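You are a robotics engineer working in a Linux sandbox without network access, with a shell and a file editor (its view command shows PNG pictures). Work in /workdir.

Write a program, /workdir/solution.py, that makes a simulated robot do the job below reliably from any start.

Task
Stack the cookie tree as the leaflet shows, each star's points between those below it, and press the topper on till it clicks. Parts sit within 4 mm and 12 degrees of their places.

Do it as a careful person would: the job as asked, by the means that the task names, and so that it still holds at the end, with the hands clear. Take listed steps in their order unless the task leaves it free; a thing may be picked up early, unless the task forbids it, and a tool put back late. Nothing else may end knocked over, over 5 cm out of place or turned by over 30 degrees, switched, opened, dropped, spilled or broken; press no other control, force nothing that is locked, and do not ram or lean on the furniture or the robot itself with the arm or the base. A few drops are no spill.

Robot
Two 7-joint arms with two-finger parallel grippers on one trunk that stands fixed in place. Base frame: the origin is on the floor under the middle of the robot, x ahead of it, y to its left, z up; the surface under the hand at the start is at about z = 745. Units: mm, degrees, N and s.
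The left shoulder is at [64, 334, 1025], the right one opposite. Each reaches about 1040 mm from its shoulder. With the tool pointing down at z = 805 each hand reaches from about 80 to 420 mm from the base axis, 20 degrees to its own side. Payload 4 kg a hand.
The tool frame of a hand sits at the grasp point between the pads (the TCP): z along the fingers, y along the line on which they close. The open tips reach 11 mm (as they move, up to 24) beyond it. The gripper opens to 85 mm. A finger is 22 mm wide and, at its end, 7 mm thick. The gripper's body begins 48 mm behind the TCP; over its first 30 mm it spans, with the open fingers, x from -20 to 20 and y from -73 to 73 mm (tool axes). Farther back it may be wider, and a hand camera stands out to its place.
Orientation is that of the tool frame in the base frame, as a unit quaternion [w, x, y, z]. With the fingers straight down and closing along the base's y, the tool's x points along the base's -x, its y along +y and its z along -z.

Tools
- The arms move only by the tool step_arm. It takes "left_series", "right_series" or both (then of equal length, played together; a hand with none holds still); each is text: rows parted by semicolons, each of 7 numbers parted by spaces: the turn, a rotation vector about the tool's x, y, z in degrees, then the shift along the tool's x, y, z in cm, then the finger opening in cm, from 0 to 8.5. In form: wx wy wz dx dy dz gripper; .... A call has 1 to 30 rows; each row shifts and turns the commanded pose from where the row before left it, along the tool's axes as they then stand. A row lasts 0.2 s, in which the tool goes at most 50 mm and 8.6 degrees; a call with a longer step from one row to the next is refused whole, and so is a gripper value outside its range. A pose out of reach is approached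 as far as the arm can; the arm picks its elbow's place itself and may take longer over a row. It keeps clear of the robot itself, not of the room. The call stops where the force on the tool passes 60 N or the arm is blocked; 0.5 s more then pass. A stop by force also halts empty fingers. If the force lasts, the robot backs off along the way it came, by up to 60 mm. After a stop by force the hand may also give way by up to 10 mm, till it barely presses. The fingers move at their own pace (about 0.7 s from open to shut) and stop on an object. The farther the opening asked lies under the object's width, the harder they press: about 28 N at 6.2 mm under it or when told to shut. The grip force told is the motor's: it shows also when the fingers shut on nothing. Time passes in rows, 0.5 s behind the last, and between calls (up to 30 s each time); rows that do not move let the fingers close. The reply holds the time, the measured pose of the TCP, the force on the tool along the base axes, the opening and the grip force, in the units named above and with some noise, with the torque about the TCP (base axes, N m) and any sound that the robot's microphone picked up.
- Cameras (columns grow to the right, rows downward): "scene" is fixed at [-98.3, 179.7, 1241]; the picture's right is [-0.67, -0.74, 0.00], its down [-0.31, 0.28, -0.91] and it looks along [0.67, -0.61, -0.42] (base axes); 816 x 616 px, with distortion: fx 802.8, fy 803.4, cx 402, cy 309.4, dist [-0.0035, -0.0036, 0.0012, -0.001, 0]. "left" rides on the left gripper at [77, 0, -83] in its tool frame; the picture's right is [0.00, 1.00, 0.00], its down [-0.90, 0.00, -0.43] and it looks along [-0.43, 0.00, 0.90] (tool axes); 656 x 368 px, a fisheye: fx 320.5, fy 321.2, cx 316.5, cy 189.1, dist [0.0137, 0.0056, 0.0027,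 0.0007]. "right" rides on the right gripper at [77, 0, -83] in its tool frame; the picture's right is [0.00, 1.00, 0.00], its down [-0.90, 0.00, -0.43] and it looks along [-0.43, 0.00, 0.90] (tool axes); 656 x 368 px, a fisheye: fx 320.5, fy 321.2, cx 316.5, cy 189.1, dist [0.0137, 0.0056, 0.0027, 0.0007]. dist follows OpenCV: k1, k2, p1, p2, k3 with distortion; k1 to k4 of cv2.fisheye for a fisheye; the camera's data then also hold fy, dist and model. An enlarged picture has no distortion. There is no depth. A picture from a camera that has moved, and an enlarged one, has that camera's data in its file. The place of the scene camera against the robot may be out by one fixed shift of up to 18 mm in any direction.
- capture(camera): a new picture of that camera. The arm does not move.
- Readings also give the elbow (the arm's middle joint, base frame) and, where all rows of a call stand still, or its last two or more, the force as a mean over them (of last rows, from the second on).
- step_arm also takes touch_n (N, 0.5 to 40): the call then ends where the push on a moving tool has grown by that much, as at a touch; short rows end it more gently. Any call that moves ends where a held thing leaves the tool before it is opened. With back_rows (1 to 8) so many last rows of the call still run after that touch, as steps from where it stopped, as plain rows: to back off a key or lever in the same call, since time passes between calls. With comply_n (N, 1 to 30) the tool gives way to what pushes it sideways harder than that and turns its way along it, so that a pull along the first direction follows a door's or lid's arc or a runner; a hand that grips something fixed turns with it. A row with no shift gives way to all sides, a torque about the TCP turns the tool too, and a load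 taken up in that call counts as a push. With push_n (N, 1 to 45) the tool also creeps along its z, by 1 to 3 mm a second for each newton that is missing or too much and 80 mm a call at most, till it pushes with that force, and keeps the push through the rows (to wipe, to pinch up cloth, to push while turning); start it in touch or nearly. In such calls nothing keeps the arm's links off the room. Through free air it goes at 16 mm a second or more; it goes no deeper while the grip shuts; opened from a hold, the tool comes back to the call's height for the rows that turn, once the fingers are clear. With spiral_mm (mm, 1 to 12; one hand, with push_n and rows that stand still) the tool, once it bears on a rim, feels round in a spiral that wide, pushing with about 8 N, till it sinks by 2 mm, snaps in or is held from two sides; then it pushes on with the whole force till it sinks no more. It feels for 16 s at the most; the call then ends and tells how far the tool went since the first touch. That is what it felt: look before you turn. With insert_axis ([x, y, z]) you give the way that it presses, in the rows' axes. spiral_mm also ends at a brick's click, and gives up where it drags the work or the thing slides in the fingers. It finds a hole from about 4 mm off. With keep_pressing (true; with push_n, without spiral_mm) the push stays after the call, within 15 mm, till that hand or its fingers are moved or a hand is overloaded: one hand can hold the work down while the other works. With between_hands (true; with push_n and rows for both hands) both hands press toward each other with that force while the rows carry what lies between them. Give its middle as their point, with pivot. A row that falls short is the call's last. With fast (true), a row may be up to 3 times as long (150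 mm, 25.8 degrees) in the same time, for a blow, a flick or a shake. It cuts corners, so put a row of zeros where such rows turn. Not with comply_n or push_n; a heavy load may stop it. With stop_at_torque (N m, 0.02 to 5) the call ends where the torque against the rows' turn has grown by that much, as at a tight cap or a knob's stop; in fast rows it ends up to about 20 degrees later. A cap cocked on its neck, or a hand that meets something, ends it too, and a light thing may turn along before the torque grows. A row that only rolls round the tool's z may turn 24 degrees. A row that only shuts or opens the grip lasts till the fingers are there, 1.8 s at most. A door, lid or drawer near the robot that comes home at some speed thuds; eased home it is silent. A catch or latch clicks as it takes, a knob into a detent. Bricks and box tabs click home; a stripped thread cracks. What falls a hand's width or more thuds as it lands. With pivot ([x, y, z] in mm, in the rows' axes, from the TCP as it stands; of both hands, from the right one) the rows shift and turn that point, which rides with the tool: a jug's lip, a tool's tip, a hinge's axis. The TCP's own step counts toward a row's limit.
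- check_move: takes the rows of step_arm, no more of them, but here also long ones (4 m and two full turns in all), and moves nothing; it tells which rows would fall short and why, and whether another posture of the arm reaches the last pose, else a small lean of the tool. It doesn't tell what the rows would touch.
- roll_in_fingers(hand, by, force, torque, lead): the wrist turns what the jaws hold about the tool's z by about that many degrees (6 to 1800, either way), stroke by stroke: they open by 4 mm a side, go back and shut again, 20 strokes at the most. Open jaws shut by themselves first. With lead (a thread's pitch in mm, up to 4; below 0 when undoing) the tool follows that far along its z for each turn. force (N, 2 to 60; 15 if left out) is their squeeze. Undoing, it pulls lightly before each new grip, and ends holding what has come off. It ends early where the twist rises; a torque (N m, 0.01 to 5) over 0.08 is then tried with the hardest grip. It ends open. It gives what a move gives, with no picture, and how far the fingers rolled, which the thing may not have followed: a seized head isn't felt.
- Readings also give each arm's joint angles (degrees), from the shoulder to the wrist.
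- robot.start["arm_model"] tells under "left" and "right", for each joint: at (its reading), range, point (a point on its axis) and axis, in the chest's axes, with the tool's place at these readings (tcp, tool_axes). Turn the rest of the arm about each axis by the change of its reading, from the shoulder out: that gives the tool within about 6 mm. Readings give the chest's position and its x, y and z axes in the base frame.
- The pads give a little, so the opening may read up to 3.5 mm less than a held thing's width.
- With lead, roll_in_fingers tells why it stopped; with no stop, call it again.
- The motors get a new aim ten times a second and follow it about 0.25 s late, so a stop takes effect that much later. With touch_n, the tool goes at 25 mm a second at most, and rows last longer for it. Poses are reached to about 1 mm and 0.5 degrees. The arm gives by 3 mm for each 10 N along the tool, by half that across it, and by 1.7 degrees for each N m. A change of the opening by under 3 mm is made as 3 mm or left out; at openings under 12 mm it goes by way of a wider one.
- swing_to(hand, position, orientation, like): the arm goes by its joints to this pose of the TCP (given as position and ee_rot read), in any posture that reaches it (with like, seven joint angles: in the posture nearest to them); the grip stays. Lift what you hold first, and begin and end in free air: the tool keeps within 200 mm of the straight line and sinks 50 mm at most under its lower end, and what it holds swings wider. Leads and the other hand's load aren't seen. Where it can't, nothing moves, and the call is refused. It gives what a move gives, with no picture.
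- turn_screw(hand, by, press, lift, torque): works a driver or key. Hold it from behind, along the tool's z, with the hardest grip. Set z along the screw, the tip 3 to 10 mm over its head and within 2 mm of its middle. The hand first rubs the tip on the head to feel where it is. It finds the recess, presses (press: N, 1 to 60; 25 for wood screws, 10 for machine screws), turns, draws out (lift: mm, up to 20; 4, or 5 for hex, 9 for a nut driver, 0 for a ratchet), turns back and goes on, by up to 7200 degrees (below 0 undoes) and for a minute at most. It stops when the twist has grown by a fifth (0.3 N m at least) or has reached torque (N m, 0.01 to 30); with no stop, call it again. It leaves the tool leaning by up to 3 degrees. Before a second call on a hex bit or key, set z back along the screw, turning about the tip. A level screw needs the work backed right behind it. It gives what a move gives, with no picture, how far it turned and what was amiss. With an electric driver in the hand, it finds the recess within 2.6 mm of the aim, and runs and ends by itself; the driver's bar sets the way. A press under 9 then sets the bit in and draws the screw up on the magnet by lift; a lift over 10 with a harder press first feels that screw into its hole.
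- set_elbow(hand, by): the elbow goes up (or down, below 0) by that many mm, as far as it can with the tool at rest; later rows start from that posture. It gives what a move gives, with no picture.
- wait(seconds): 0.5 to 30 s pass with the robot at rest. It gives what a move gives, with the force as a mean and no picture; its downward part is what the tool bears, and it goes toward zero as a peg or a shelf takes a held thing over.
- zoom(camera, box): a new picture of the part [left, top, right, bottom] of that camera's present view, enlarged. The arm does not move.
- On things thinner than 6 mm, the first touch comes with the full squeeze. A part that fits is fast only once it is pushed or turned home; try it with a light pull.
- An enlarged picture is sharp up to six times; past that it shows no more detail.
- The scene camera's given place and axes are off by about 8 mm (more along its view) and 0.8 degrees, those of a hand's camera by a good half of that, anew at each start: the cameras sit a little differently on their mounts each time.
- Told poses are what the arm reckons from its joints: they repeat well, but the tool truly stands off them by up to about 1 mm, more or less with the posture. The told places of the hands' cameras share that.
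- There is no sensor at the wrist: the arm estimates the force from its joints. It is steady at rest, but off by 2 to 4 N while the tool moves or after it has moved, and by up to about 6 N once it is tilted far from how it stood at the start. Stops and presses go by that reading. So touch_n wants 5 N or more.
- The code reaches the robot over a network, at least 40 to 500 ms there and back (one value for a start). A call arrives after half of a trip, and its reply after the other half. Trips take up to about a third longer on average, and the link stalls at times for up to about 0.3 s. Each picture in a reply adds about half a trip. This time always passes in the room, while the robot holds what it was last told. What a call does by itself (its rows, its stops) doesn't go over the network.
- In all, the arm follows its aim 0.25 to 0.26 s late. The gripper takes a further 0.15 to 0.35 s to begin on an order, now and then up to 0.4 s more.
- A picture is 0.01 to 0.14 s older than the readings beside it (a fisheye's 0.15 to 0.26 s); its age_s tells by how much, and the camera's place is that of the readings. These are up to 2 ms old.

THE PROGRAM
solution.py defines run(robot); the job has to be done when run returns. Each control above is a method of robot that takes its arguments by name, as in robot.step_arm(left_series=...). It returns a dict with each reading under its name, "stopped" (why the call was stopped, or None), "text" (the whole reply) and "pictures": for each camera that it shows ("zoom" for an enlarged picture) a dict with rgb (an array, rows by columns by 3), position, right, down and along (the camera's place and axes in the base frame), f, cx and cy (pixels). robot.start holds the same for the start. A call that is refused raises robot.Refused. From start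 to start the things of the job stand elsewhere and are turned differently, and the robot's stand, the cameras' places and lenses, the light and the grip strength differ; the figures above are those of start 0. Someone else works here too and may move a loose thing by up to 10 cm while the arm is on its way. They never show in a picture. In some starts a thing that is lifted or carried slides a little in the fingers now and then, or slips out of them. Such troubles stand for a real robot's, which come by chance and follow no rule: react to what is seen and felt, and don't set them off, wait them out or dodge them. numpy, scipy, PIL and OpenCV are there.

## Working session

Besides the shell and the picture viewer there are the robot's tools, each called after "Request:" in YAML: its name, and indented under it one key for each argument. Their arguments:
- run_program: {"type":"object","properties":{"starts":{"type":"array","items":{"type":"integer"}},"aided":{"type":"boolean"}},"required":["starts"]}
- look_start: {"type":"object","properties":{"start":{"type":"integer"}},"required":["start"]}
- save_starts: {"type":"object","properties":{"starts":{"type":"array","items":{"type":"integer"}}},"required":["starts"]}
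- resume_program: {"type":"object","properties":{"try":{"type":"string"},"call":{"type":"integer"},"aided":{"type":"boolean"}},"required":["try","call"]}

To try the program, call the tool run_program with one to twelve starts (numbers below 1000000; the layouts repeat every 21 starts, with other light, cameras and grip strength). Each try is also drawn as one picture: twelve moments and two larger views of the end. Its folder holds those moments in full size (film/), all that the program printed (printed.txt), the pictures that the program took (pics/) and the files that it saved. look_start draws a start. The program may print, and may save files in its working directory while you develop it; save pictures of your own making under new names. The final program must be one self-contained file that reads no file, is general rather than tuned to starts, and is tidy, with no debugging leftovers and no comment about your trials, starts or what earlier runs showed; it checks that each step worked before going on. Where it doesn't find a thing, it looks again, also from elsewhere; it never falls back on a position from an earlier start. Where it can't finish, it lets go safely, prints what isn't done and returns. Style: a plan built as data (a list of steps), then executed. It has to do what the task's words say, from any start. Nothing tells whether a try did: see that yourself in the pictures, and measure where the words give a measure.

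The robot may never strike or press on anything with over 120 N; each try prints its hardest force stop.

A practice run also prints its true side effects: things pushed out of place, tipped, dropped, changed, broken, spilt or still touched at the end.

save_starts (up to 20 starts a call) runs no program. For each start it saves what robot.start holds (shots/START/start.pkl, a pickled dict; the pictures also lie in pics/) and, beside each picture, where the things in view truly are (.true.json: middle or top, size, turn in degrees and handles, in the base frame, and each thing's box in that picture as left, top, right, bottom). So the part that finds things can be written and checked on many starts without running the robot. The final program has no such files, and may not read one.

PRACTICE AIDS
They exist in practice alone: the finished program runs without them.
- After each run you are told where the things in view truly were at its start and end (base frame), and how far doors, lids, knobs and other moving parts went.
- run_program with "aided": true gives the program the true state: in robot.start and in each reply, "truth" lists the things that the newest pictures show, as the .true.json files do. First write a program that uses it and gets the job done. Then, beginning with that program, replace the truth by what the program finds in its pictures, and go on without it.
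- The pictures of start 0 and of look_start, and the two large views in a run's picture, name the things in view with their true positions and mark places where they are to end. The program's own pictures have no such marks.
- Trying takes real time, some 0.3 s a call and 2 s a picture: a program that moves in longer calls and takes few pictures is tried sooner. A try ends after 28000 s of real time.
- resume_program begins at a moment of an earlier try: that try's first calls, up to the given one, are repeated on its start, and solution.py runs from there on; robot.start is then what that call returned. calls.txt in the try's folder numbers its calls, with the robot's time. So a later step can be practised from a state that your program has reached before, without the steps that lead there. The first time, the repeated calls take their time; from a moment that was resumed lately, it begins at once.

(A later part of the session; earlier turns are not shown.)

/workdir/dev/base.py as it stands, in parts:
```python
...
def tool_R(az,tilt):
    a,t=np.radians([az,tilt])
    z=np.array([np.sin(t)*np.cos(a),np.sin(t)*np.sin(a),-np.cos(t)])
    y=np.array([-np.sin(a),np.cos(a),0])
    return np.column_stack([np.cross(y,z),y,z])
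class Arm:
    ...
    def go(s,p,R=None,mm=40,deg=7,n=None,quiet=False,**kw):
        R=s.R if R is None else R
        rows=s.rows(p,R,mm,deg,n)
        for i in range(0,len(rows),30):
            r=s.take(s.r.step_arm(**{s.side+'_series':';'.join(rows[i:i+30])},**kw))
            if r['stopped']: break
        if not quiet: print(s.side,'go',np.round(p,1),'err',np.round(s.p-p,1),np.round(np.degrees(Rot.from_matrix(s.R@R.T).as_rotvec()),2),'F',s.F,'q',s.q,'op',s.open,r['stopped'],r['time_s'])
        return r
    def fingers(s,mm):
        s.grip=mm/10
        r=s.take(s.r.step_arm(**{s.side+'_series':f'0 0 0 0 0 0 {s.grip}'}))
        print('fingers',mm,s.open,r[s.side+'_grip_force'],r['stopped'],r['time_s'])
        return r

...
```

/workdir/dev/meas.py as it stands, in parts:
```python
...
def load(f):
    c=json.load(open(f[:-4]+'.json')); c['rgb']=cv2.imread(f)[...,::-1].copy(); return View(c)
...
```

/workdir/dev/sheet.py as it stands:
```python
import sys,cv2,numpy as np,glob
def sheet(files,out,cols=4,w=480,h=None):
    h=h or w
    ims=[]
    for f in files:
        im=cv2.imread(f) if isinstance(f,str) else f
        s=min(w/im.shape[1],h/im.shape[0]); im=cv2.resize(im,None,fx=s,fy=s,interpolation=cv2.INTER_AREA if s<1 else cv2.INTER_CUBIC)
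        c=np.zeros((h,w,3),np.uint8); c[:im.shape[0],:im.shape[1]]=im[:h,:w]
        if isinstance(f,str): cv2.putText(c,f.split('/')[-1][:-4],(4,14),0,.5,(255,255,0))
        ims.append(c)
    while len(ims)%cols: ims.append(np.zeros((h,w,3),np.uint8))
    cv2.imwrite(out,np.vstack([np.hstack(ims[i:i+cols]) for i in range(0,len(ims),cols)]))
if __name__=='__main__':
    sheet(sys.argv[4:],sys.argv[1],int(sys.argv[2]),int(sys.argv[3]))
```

```bash
cd /workdir; python3 - <<'E'
import pickle
for s in (0,21):
    print(pickle.load(open(f'shots/{s}/start.pkl','rb'))['left_position'])
E
cat > dev/e7.py <<'E'
import sys
def ext(w): return 24-(57.15-np.sqrt(57.15**2-(w/2-5.1)**2))*13/13.9
def run(robot):
    so=sys.stdout; sys.stdout=open('log.txt','w')
    try: run2(robot)
    finally: sys.stdout.close(); sys.stdout=so
def run2(robot):
    L=Arm(robot,'left'); R=Arm(robot,'right'); lx=L.p[0]
    L.go([350,300,1150],tool_R(0,0),quiet=True)
    up=np.array([0,0,1.])
    def get(n):
        r=robot.capture(camera='scene'); return [t for t in r['truth'] if n in t['name']][0],[t for t in r['truth'] if 'marble' in t['name']][0]
    def trial(name,tilt,width,back,daz,lift,tests):
      for off in tests:
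        t,m=get(name); D=np.array(m['centre']); bot=np.array(t['centre']); bot[2]=761
        az=(t['yaw']+daz)%60+(0 if name!='large' else 0)
        if az<25 and name=='giant': az+=60
        Rt=tool_R(az,tilt); f=np.array([np.cos(np.radians(az)),np.sin(np.radians(az)),0])
        tcp=bot-f*back+up*lift-Rt@[11,0,ext(width)]
        held=Rt.T@(bot-tcp)
        R.grip=min(85,width+16)/10
        R.go([R.p[0],R.p[1],980],quiet=True); R.go([tcp[0],tcp[1],980],Rt,quiet=True)
        R.go(tcp+up*10,Rt,quiet=True); R.go(tcp,Rt,touch_n=6,quiet=True)
        r=R.fingers(0); t,m=get(name); print(name,tilt,back,'gripped',t['centre'],t['yaw'],t['tilt'])
        R.go([tcp[0],tcp[1],980],Rt,quiet=True)
        Rp=tool_R(20,tilt); o=Rp[:,1]*off[1]+np.cross(Rp[:,1],up)*off[0]
        at=lambda z:np.array([D[0],D[1],z])+o-Rp@held
        R.go(at(950),Rp,quiet=True); R.go(at(923),Rp,quiet=True); F0=np.array(R.F)
        for z in ((916,912) if off[1]>5 else (905,800)):
            r=R.go(at(z),Rp,mm=4,touch_n=8,quiet=True); t,m=get(name)
            print('   off',off,'z',z,(R.p+R.R@held)[2].round(1),'dF',(R.F-F0).round(1),bool(r['stopped']),'tilt',t['tilt'],'stand',m['centre'][:2],m['tilt'])
            if t['tilt']>5: break
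        R.go(at(960),Rp,mm=6,quiet=True)
        R.go([tcp[0],tcp[1],980],Rt,quiet=True); R.go(tcp+up*2,Rt,quiet=True); R.fingers(min(85,width+16))
    tests=[(0,9),(2.5,0),(0,2.5),(-2.5,0)]
    if lx==452.3:
        trial('giant',22,60,37,30,1.0,tests)
        trial('giant',20,65,59,30,1.0,tests[:1])
    else:
        trial('large',22,53,35,30,-2.5,tests[:2])
        trial('large',34,72,8,0,-3.5,tests[:2])
        trial('giant',34,78,3,0,0.5,tests[:2])
E
cat dev/base.py dev/e7.py > solution.py
```

```text
[452.3, -83.2, 1098.8]
[543.6, -29.8, 1077.9]
```

Request:
run_program:
  starts: [0,21]
  aided: true

```text
start 0: the program ran to its end; ended at 134 s after 89 calls; force stops 0; side effects: st star0 broken; picture: runs/010_start0/film.png
truly, at the start (base frame, mm): marble cookie stand middle [621.0, -436.0, 832.0], turned 2.0 degrees; giant star cookie middle [572.0, -190.0, 766.0], turned -90.0 degrees; ring mint middle [514.0, -390.0, 751.0], turned 92.0 degrees; large star cookie middle [572.0, -680.0, 766.0], turned -77.0 degrees; ring mint middle [448.0, -482.0, 751.0], turned 142.0 degrees; broad star cookie middle [694.0, -245.0, 766.0], turned -64.0 degrees; ring mint middle [472.0, -24.0, 751.0], turned 108.0 degrees; medium star cookie middle [694.0, -625.0, 766.0], turned -51.0 degrees; ring mint middle [554.0, -862.0, 751.0], turned -73.0 degrees; small star cookie middle [687.0, -130.0, 766.0], turned -38.0 degrees; ring mint middle [379.0, -664.0, 751.0], turned 99.0 degrees; tiny star cookie middle [687.0, -740.0, 766.0], turned -25.0 degrees; ring mint middle [798.0, -780.0, 751.0], turned -16.0 degrees; gold sugar topper middle [532.0, -790.0, 781.0], turned -90.0 degrees; pale cooling board middle [627.0, -195.0, 753.0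], turned -90.0 degrees
truly, at the end (base frame, mm): marble cookie stand middle [619.0, -434.0, 832.0], turned 2.0 degrees; giant star cookie middle [571.0, -189.0, 766.0], turned -91.0 degrees; ring mint middle [514.0, -390.0, 751.0], turned 92.0 degrees; large star cookie middle [572.0, -680.0, 766.0], turned -77.0 degrees; ring mint middle [448.0, -482.0, 751.0], turned 142.0 degrees; broad star cookie middle [694.0, -245.0, 766.0], turned -64.0 degrees; ring mint middle [472.0, -24.0, 751.0], turned 108.0 degrees; medium star cookie middle [694.0, -625.0, 766.0], turned -51.0 degrees; ring mint middle [554.0, -862.0, 751.0], turned -73.0 degrees; small star cookie middle [687.0, -130.0, 766.0], turned -38.0 degrees; ring mint middle [379.0, -664.0, 751.0], turned 99.0 degrees; tiny star cookie middle [687.0, -740.0, 766.0], turned -25.0 degrees; ring mint middle [798.0, -780.0, 751.0], turned -16.0 degrees; gold sugar topper middle [532.0, -790.0, 781.0], turned -90.0 degrees; pale cooling board middle [627.0, -195.0, 753.0], turned -90.0 degrees; cookie tree leaflet middle [878.0, -450.0, 878.0], turned -88.0 degrees

start 21: the program ran to its end; ended at 141 s after 103 calls; force stops 2, the hardest at 60 N; side effects: st star1 broken; picture: runs/010_start21/film.png
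truly, at the start (base frame, mm): marble cookie stand middle [621.0, -436.0, 832.0], turned 2.0 degrees; giant star cookie middle [572.0, -190.0, 766.0], turned -90.0 degrees; ring mint middle [514.0, -390.0, 751.0], turned 92.0 degrees; large star cookie middle [572.0, -680.0, 766.0], turned -77.0 degrees; ring mint middle [449.0, -482.0, 751.0], turned 142.0 degrees; broad star cookie middle [694.0, -245.0, 766.0], turned -64.0 degrees; ring mint middle [472.0, -24.0, 751.0], turned 108.0 degrees; medium star cookie middle [694.0, -625.0, 766.0], turned -51.0 degrees; ring mint middle [554.0, -862.0, 751.0], turned -73.0 degrees; small star cookie middle [687.0, -130.0, 766.0], turned -38.0 degrees; ring mint middle [379.0, -664.0, 751.0], turned 99.0 degrees; tiny star cookie middle [687.0, -740.0, 766.0], turned -25.0 degrees; ring mint middle [798.0, -780.0, 751.0], turned -16.0 degrees; gold sugar topper middle [532.0, -790.0, 781.0], turned -90.0 degrees; pale cooling board middle [627.0, -195.0, 753.0], turned -90.0 degrees; dark cooling board middle [627.0, -675.0, 753.0], turned -90.0 degrees
truly, at the end (base frame, mm): marble cookie stand middle [621.0, -436.0, 832.0], turned 2.0 degrees; giant star cookie middle [570.0, -186.0, 766.0], turned -91.0 degrees; ring mint middle [514.0, -390.0, 751.0], turned 92.0 degrees; large star cookie middle [571.0, -685.0, 766.0], turned -79.0 degrees; ring mint middle [449.0, -482.0, 751.0], turned 142.0 degrees; broad star cookie middle [694.0, -245.0, 766.0], turned -64.0 degrees; ring mint middle [472.0, -24.0, 751.0], turned 108.0 degrees; medium star cookie middle [694.0, -625.0, 766.0], turned -51.0 degrees; ring mint middle [554.0, -862.0, 751.0], turned -73.0 degrees; small star cookie middle [687.0, -130.0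, 766.0], turned -38.0 degrees; ring mint middle [379.0, -664.0, 751.0], turned 99.0 degrees; tiny star cookie middle [687.0, -740.0, 766.0], turned -25.0 degrees; ring mint middle [798.0, -780.0, 751.0], turned -16.0 degrees; gold sugar topper middle [532.0, -790.0, 781.0], turned -90.0 degrees; pale cooling board middle [627.0, -195.0, 753.0], turned -90.0 degrees; cookie tree leaflet middle [878.0, -450.0, 878.0], turned -87.0 degrees
```

```bash
cd /workdir; for s in 0 21; do echo "#### $s"; sed 's/\.0,/,/g; s/\.0]/]/g' runs/010_start$s/log.txt | cut -c1-230 | grep -v "^fingers [1-9]"; done; python3 dev/sheet.py pics/a.png 4 420 runs/009_start0/pics/*zoom.png
```

```text
#### 0
fingers 0 56.7 22.9 None 13.5
giant 22 37 gripped [572, -190, 767] -90.0 0
   off (0, 9) z 916 918.9 dF [-0.3  0.9  3.7] False tilt 3 stand [621, -436] 0
   off (0, 9) z 912 911.4 dF [-0.4  1.7  4.7] False tilt 15 stand [621, -436] 0
fingers 0 53.9 25.0 None 35.3
giant 22 37 gripped [572, -190, 767] -90.0 0
   off (2.5, 0) z 905 907.4 dF [0.1 1.6 3.2] False tilt 21 stand [621, -436] 0
fingers 0 53.3 26.0 None 56.4
giant 22 37 gripped [572, -189, 767] -91.0 0
   off (0, 2.5) z 905 905.0 dF [-0.6 -2.3  1.8] False tilt 0 stand [621, -436] 0
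   off (0, 2.5) z 800 801.5 dF [-1.5 -6.3  2.6] False tilt 1 stand [621, -436] 0
fingers 0 51.5 27.2 None 87.6
giant 22 37 gripped [572, -189, 767] -91.0 0
   off (-2.5, 0) z 905 905.4 dF [ 3.  -0.4  1.7] False tilt 1 stand [621, -434] 0
   off (-2.5, 0) z 800 802.0 dF [4.4 0.7 2.2] False tilt 1 stand [621, -434] 0
fingers 0 54.2 27.9 None 118.9
giant 20 59 gripped [570, -189, 767] -91.0 0
   off (0, 9) z 916 916.8 dF [1.4 0.6 2.4] False tilt 4 stand [619, -434] 0
   off (0, 9) z 912 911.5 dF [-0.4 -0.7  2.1] False tilt 9 stand [619, -434] 0
#### 21
fingers 0 51.5 28.5 None 10.6
large 22 35 gripped [573, -680, 767] -78.0 0
   off (0, 9) z 916 918.4 dF [-2.4  1.9  3.5] False tilt 3 stand [621, -436] 0
   off (0, 9) z 912 912.3 dF [-1.  -0.5  4.3] False tilt 12 stand [621, -436] 0
fingers 0 49.9 30.0 None 33.6
large 22 35 gripped [573, -680, 767] -77.0 0
   off (2.5, 0) z 905 908.9 dF [ 0.5 -0.3  5.2] False tilt 18 stand [621, -436] 0
fingers 0 69.6 31.4 None 55.0
large 34 8 gripped [570, -683, 768] -78.0 7
   off (0, 9) z 916 920.7 dF [0.1 0.2 1.3] True tilt 12 stand [621, -436] 0
fingers 0 69.6 30.3 None 76.2
large 34 8 gripped [570, -685, 767] -78.0 7
   off (2.5, 0) z 905 905.4 dF [-2.8 -0.4  0.9] False tilt 7 stand [621, -436] 0
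fingers 0 73.3 30.7 None 101.5
giant 34 3 gripped [572, -190, 767] -90.0 0
   off (0, 9) z 916 917.6 dF [1.4 2.4 4.8] False tilt 0 stand [621, -436] 0
   off (0, 9) z 912 916.3 dF [3.2 2.5 2.4] True tilt 0 stand [621, -436] 0
fingers 0 71.2 30.5 None 125.4
giant 34 3 gripped [571, -186, 767] -89.0 1
   off (2.5, 0) z 905 918.3 dF [ 2.  -0.1  1. ] True tilt 0 stand [621, -436] 0
   off (2.5, 0) z 800 917.8 dF [ 3.  -0.5  0.3] True tilt 0 stand [621, -436] 0
```

View /workdir/pics/a.png

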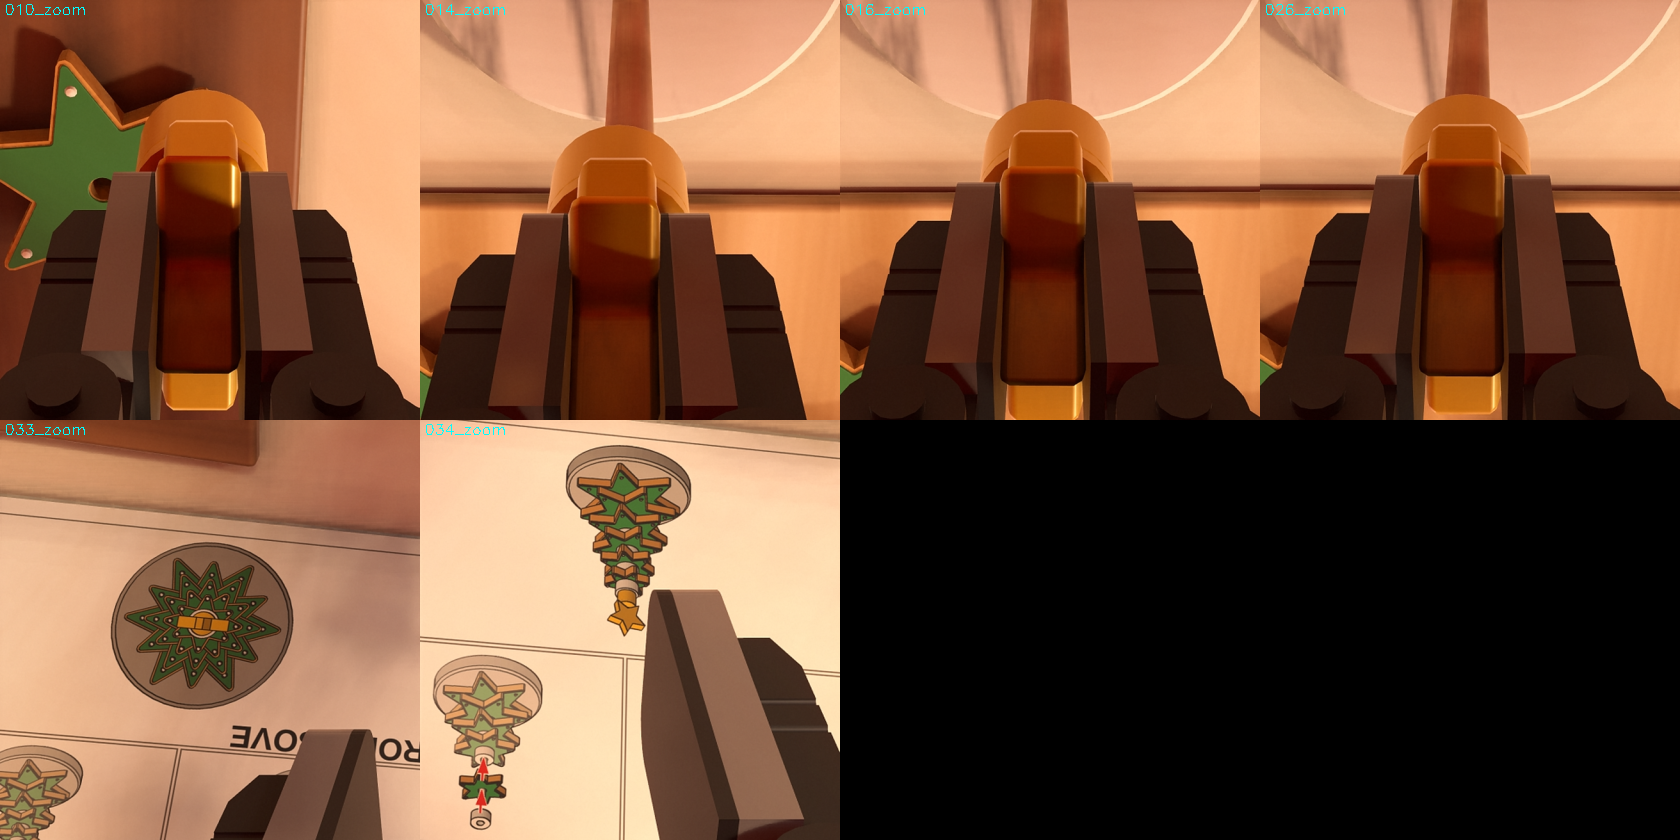

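```bash
cd /workdir && ls -la . dev runs && cat dev/base.py && cat dev/e4.py && cat dev/meas.py && cat show.py
```

```text
.:
total 40
drwxr-xr-x  7 agent agent 4096 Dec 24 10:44 .
drwxr-xr-x 22 root  root  4096 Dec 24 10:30 ..
drwxr-xr-x  2 agent agent 4096 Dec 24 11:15 dev
drwxr-xr-x  2 agent agent 4096 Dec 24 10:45 pics
drwxr-xr-x 17 agent agent 4096 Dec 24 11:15 runs
drwxr-xr-x 42 agent agent 4096 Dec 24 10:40 shots
-rw-r--r--  1 agent agent  856 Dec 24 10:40 show.py
-rw-r--r--  1 agent agent 5318 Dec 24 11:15 solution.py
drwxr-xr-x  3 agent agent 4096 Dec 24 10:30 start0

dev:
total 52
drwxr-xr-x 2 agent agent 4096 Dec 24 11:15 .
drwxr-xr-x 7 agent agent 4096 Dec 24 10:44 ..
-rw-r--r-- 1 agent agent 3032 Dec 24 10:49 base.py
-rw-r--r-- 1 agent agent 1068 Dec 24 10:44 e1.py
-rw-r--r-- 1 agent agent 1054 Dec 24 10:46 e2.py
-rw-r--r-- 1 agent agent  992 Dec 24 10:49 e3.py
-rw-r--r-- 1 agent agent 2697 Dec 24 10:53 e4.py
-rw-r--r-- 1 agent agent  586 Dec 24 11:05 e5.py
-rw-r--r-- 1 agent agent 4444 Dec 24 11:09 e6.py
-rw-r--r-- 1 agent agent 2286 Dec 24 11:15 e7.py
-rw-r--r-- 1 agent agent 1924 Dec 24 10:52 meas.py
-rw-r--r-- 1 agent agent  745 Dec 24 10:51 sheet.py

runs:
total 68
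drwxr-xr-x 17 agent agent 4096 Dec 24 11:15 .
drwxr-xr-x  7 agent agent 4096 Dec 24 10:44 ..
drwxr-xr-x  4 agent agent 4096 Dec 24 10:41 003_start0
drwxr-xr-x  4 agent agent 4096 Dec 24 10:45 004_start0
drwxr-xr-x  4 agent agent 4096 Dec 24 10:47 005_start0
drwxr-xr-x  4 agent agent 4096 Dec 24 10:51 006_start0
drwxr-xr-x  4 agent agent 4096 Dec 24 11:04 007_start0
drwxr-xr-x  4 agent agent 4096 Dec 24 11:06 008_start1
drwxr-xr-x  4 agent agent 4096 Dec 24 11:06 008_start14
drwxr-xr-x  4 agent agent 4096 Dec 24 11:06 008_start17
drwxr-xr-x  4 agent agent 4096 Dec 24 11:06 008_start5
drwxr-xr-x  4 agent agent 4096 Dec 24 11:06 008_start9
drwxr-xr-x  4 agent agent 4096 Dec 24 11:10 009_start0
drwxr-xr-x  4 agent agent 4096 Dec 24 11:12 009_start3
drwxr-xr-x  4 agent agent 4096 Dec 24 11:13 009_start6
drwxr-xr-x  4 agent agent 4096 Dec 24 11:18 010_start0
drwxr-xr-x  4 agent agent 4096 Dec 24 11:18 010_start21
import numpy as np, cv2, pickle
from scipy.spatial.transform import Rotation as Rot

def quat_R(q): return Rot.from_quat([q[1],q[2],q[3],q[0]]).as_matrix()
def tool_R(az,tilt):
    a,t=np.radians([az,tilt])
    z=np.array([np.sin(t)*np.cos(a),np.sin(t)*np.sin(a),-np.cos(t)])
    y=np.array([-np.sin(a),np.cos(a),0])
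    return np.column_stack([np.cross(y,z),y,z])
class Arm:
    def __init__(s,robot,side):
        s.r=robot; s.side=side; s.take(robot.start); s.grip=s.open/10; s.log=[]
        s.grip=min(s.grip,8.5)
    def take(s,r):
        s.p=np.array(r[s.side+'_position'],float); s.R=quat_R(r[s.side+'_ee_rot']); s.open=r[s.side+'_opening']; s.q=r[s.side+'_joint angles']; s.F=r[s.side+'_wrist_force']; s.last=r
        return r
    def rows(s,p,R,mm=40,deg=7,n=None):
        p=np.asarray(p,float)
        rv=Rot.from_matrix(s.R.T@R).as_rotvec()
        n=n or max(1,int(np.ceil(max(np.linalg.norm(p-s.p)/mm,np.degrees(np.linalg.norm(rv))/deg))))
        out=[]
        for i in range(n):
            Ri=s.R@Rot.from_rotvec(rv*i/n).as_matrix()
            d=Ri.T@(p-s.p)/n/10
            out.append(' '.join(f'{v:.4f}' for v in [*np.degrees(rv)/n,*d,s.grip]))
        return out
    def go(s,p,R=None,mm=40,deg=7,n=None,quiet=False,**kw):
        R=s.R if R is None else R
        rows=s.rows(p,R,mm,deg,n)
        for i in range(0,len(rows),30):
            r=s.take(s.r.step_arm(**{s.side+'_series':';'.join(rows[i:i+30])},**kw))
            if r['stopped']: break
        if not quiet: print(s.side,'go',np.round(p,1),'err',np.round(s.p-p,1),np.round(np.degrees(Rot.from_matrix(s.R@R.T).as_rotvec()),2),'F',s.F,'q',s.q,'op',s.open,r['stopped'],r['time_s'])
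        return r
    def fingers(s,mm):
        s.grip=mm/10
        r=s.take(s.r.step_arm(**{s.side+'_series':f'0 0 0 0 0 0 {s.grip}'}))
        print('fingers',mm,s.open,r[s.side+'_grip_force'],r['stopped'],r['time_s'])
        return r

class View:
    def __init__(s,pic):
        s.rgb=pic.get('rgb'); s.pos=np.array(pic['position'],float); s.M=np.array([pic['right'],pic['down'],pic['along']],float)
        s.f=np.array([pic['f'],pic.get('fy',pic['f'])]); s.c=np.array([pic['cx'],pic['cy']]); s.k=pic.get('dist'); s.fish=pic.get('model')=='fisheye'
    def proj(s,P):
        q=(np.asarray(P,float)-s.pos)@s.M.T
        if s.fish:
            r=np.hypot(q[...,0],q[...,1])+1e-9; t=np.arctan2(r,q[...,2]); k=s.k
            td=t*(1+k[0]*t**2+k[1]*t**4+k[2]*t**6+k[3]*t**8)
            return q[...,:2]*(td/r)[...,None]*s.f+s.c
        return q[...,:2]/q[...,2:]*s.f+s.c
FISH=dict(f=320.5,fy=321.2,cx=316.5,cy=189.1,dist=[0.0137,0.0056,0.0027,0.0007],model='fisheye')
def zoom_at(robot,A,P,rad):
    v=View(dict(FISH,position=A.p+A.R@[77,0,-84],right=A.R@[0,1,0],down=A.R@[-.903,0,-.43],along=A.R@[-.43,0,.903]))
    u=v.proj(P); h=max(55,320*rad/np.linalg.norm(P-v.pos))
    box=[int(max(0,u[0]-h)),int(max(0,u[1]-h)),int(min(656,u[0]+h)),int(min(368,u[1]+h))]
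    return robot.zoom(camera=A.side,box=box)
def truth(robot):
    return robot.start['truth']
def ext(w): return 24-(57.15-np.sqrt(57.15**2-(w/2-5.1)**2))*13/13.9
def run(robot):
    L=Arm(robot,'left'); R=Arm(robot,'right')
    L.go([350,300,1150],tool_R(0,0),quiet=True)
    T=truth(robot)
    get=lambda n:[t for t in T if t['name'].startswith(n)]
    D=np.array(get('marble')[0]['centre']); D[2]=919
    mints=sorted(get('ring'),key=lambda t:t['centre'][0])
    up=np.array([0,0,1.])
    def fine(p,Rt,**kw):
        r=R.go(p,Rt,quiet=True,**kw)
        return r
    def job(bot,az,tilt,width,lead,seat,paz,rad,h,inset=6):
        Rt=tool_R(az,tilt); f=np.array([np.cos(np.radians(az)),np.sin(np.radians(az)),0])
        corner=bot-f*(lead+inset)+up*1.5
        tcp=corner-Rt@[11,0,ext(width)]
        held=Rt.T@(bot-tcp)
        R.grip=min(85,width+16)/10
        R.go([R.p[0],R.p[1],980],quiet=True)
        R.go([tcp[0],tcp[1],980],Rt,quiet=True)
        R.go(tcp+up*70,Rt,quiet=True); zoom_at(robot,R,bot+up*h/2,rad)
        R.go(tcp+up*10,Rt,quiet=True)
        R.go(tcp,Rt,touch_n=6); zoom_at(robot,R,bot+up*h/2,rad)
        R.fingers(max(0,width-8)); zoom_at(robot,R,bot+up*h/2,rad)
        R.go([tcp[0],tcp[1],980],Rt,quiet=True)
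        Rp=tool_R(paz,tilt)
        at=lambda z:np.array([D[0],D[1],z])-Rp@held
        R.go(at(965),Rp,quiet=True)
        R.go(at(925),Rp); zoom_at(robot,R,D+up*8,rad)
        r=R.go(at(905),Rp,mm=4,touch_n=8); zoom_at(robot,R,D+up*-5,rad)
        if seat<900:
            R.go(at((905+seat)/2),Rp,mm=5,touch_n=8)
            R.go(at(seat+6),Rp,mm=5,touch_n=8)
        R.go(at(seat-3),Rp,mm=2,touch_n=6); print('seat',(R.p+R.R@held).round(1)); zoom_at(robot,R,R.p+R.R@held+up*h/2,rad)
        R.fingers(min(85,width+10))
        R.go(R.p-Rp[:,2]*60,Rp,quiet=True); zoom_at(robot,R,np.array([D[0],D[1],seat+h]),rad)
    seat=765
    for k,(n,Rr) in enumerate(zip(['giant','large','broad','medium','small','tiny'],[62.5,55,47.5,40,32.5,26])):
        t=get(n)[0]; c=np.array(t['centre']); c[2]=761
        rad=np.degrees(np.arctan2(c[1]+334,c[0]-64))
        az=rad+10+(t['yaw']+30-rad-10)%60
        print('==',n,az)
        job(c,az,20,Rr+2.6,Rr*.866-1,seat,[0,30][k%2],Rr+10,11)
        seat+=11
        c=np.array(mints[k]['centre']); c[2]=745
        rad=np.degrees(np.arctan2(c[1]+334,c[0]-64))
        print('== mint',c)
        job(c,rad+(15 if np.hypot(c[0]-64,c[1]+334)>520 else 60 if k else 30),38,25,0,seat,20,20,12,inset=5)
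        seat+=12
    t=get('gold')[0]; c=np.array(t['centre']); c[2]=755
    Rt=tool_R(0,25); print('== topper')
    tcp=c+up*4-Rt@[5,0,ext(21)]; held=Rt.T@(c-tcp)
    R.grip=7
    R.go([R.p[0],R.p[1],990],quiet=True); R.go([tcp[0],tcp[1],990],Rt,quiet=True)
    zoom_at(robot,R,D,80)
    print(R.last['truth'])
import sys,json; sys.path.insert(0,'dev')
from base import *
from scipy.optimize import least_squares
from scipy.ndimage import map_coordinates
def load(f):
    c=json.load(open(f[:-4]+'.json')); c['rgb']=cv2.imread(f)[...,::-1].copy(); return View(c)
if __name__=='__main__':
  out=[]
  for n,c,yaw in (('009',(572,-190),-90),('016',(572,-680),-77),('006',(694,-245),-64),('011',(694,-625),-51),('004',(687,-130),-38),('013',(687,-740),-25)):
    v=load(f'runs/006_start0/pics/{n}_zoom.png')
    s=0.2; g=np.arange(-75,75,s)
    a=np.radians(yaw); ex=np.array([np.cos(a),np.sin(a),0]); ey=np.array([-np.sin(a),np.cos(a),0])
    P=np.array([*c,772.])+g[None,:,None]*ex+g[:,None,None]*ey
    u=v.proj(P).astype(np.float32)
    im=cv2.remap(v.rgb,u[...,0],u[...,1],cv2.INTER_CUBIC); f=im.astype(float)
    G=(f[...,1]-f[...,0])/(f.sum(2)+20)
    m=(G>0).astype(np.uint8)
    N,lab,st,ce=cv2.connectedComponentsWithStats(m); k=min((i for i in range(1,N) if st[i,4]>2000),key=lambda i:np.hypot(*(ce[i]-375)))
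    cs,h=cv2.findContours((lab==k).astype(np.uint8),cv2.RETR_CCOMP,cv2.CHAIN_APPROX_NONE)
    o=max(cs,key=len)[:,0]*s-75; M=cv2.moments(max(cs,key=len)); ctr=np.array([M['m10'],M['m01']])/M['m00']*s-75
    o=o-ctr; r=np.hypot(*o.T); t=np.degrees(np.arctan2(o[:,1],o[:,0]))
    def res(p):
        tt=np.radians(np.abs((t-p[2]+30)%60-30)); x,y=r*np.cos(tt),r*np.sin(tt)
        A=np.array([p[0],0]);B=p[1]*np.array([np.cos(np.pi/6),.5]); d=(B-A)/np.linalg.norm(B-A)
        return (x-A[0])*d[1]-(y-A[1])*d[0]
    p=least_squares(res,[r.max(),r.min(),0],loss='cauchy',f_scale=.2).x
    holes=[(round(np.hypot(*(q[:,0].mean(0)*s-75-ctr)),1),round(np.sqrt(cv2.contourArea(q)/np.pi)*s,2)) for q in cs if len(q)>30 and len(q)<400]
    print(n,'ctr',ctr.round(1),'apex,notch,yaw',p.round(2),'rmax',r.max().round(2),holes)
    out.append(im[250:560,310:750,::-1])
  from sheet import sheet
  sheet(out,'pics/a.png',3,600,423)
import json,sys,glob,pickle
for s in map(int,sys.argv[1:]):
    T={}
    for c in ['scene','left','right']:
        try: d=json.load(open(f'shots/{s}/pics/000_{c}.true.json'))
        except: continue
        for t in d['things']:
            T[(t['name'],tuple(t['centre']))]=t
    d=pickle.load(open(f'shots/{s}/start.pkl','rb'))
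    o=[]
    for k,t in sorted(T.items()):
        n=t['name'].split()[0]
        if n in('broad','medium','small','tiny'): continue
        o.append(f"{n}({t['centre'][0]:.0f},{t['centre'][1]:.0f},{t['centre'][2]:.0f}"+(f" y{t['yaw']:.0f}" if n!='ring' else '')+(f" T{t['tilt']}" if t['tilt'] else '')+")")
    print(s,len(T),' '.join(o))
    print('    L',[round(v) for v in d['left_position']],d['left_ee_rot'],'R',[round(v) for v in d['right_position']],d['right_ee_rot'],'chest',d['chest position'],d['chest axes'][0])
```

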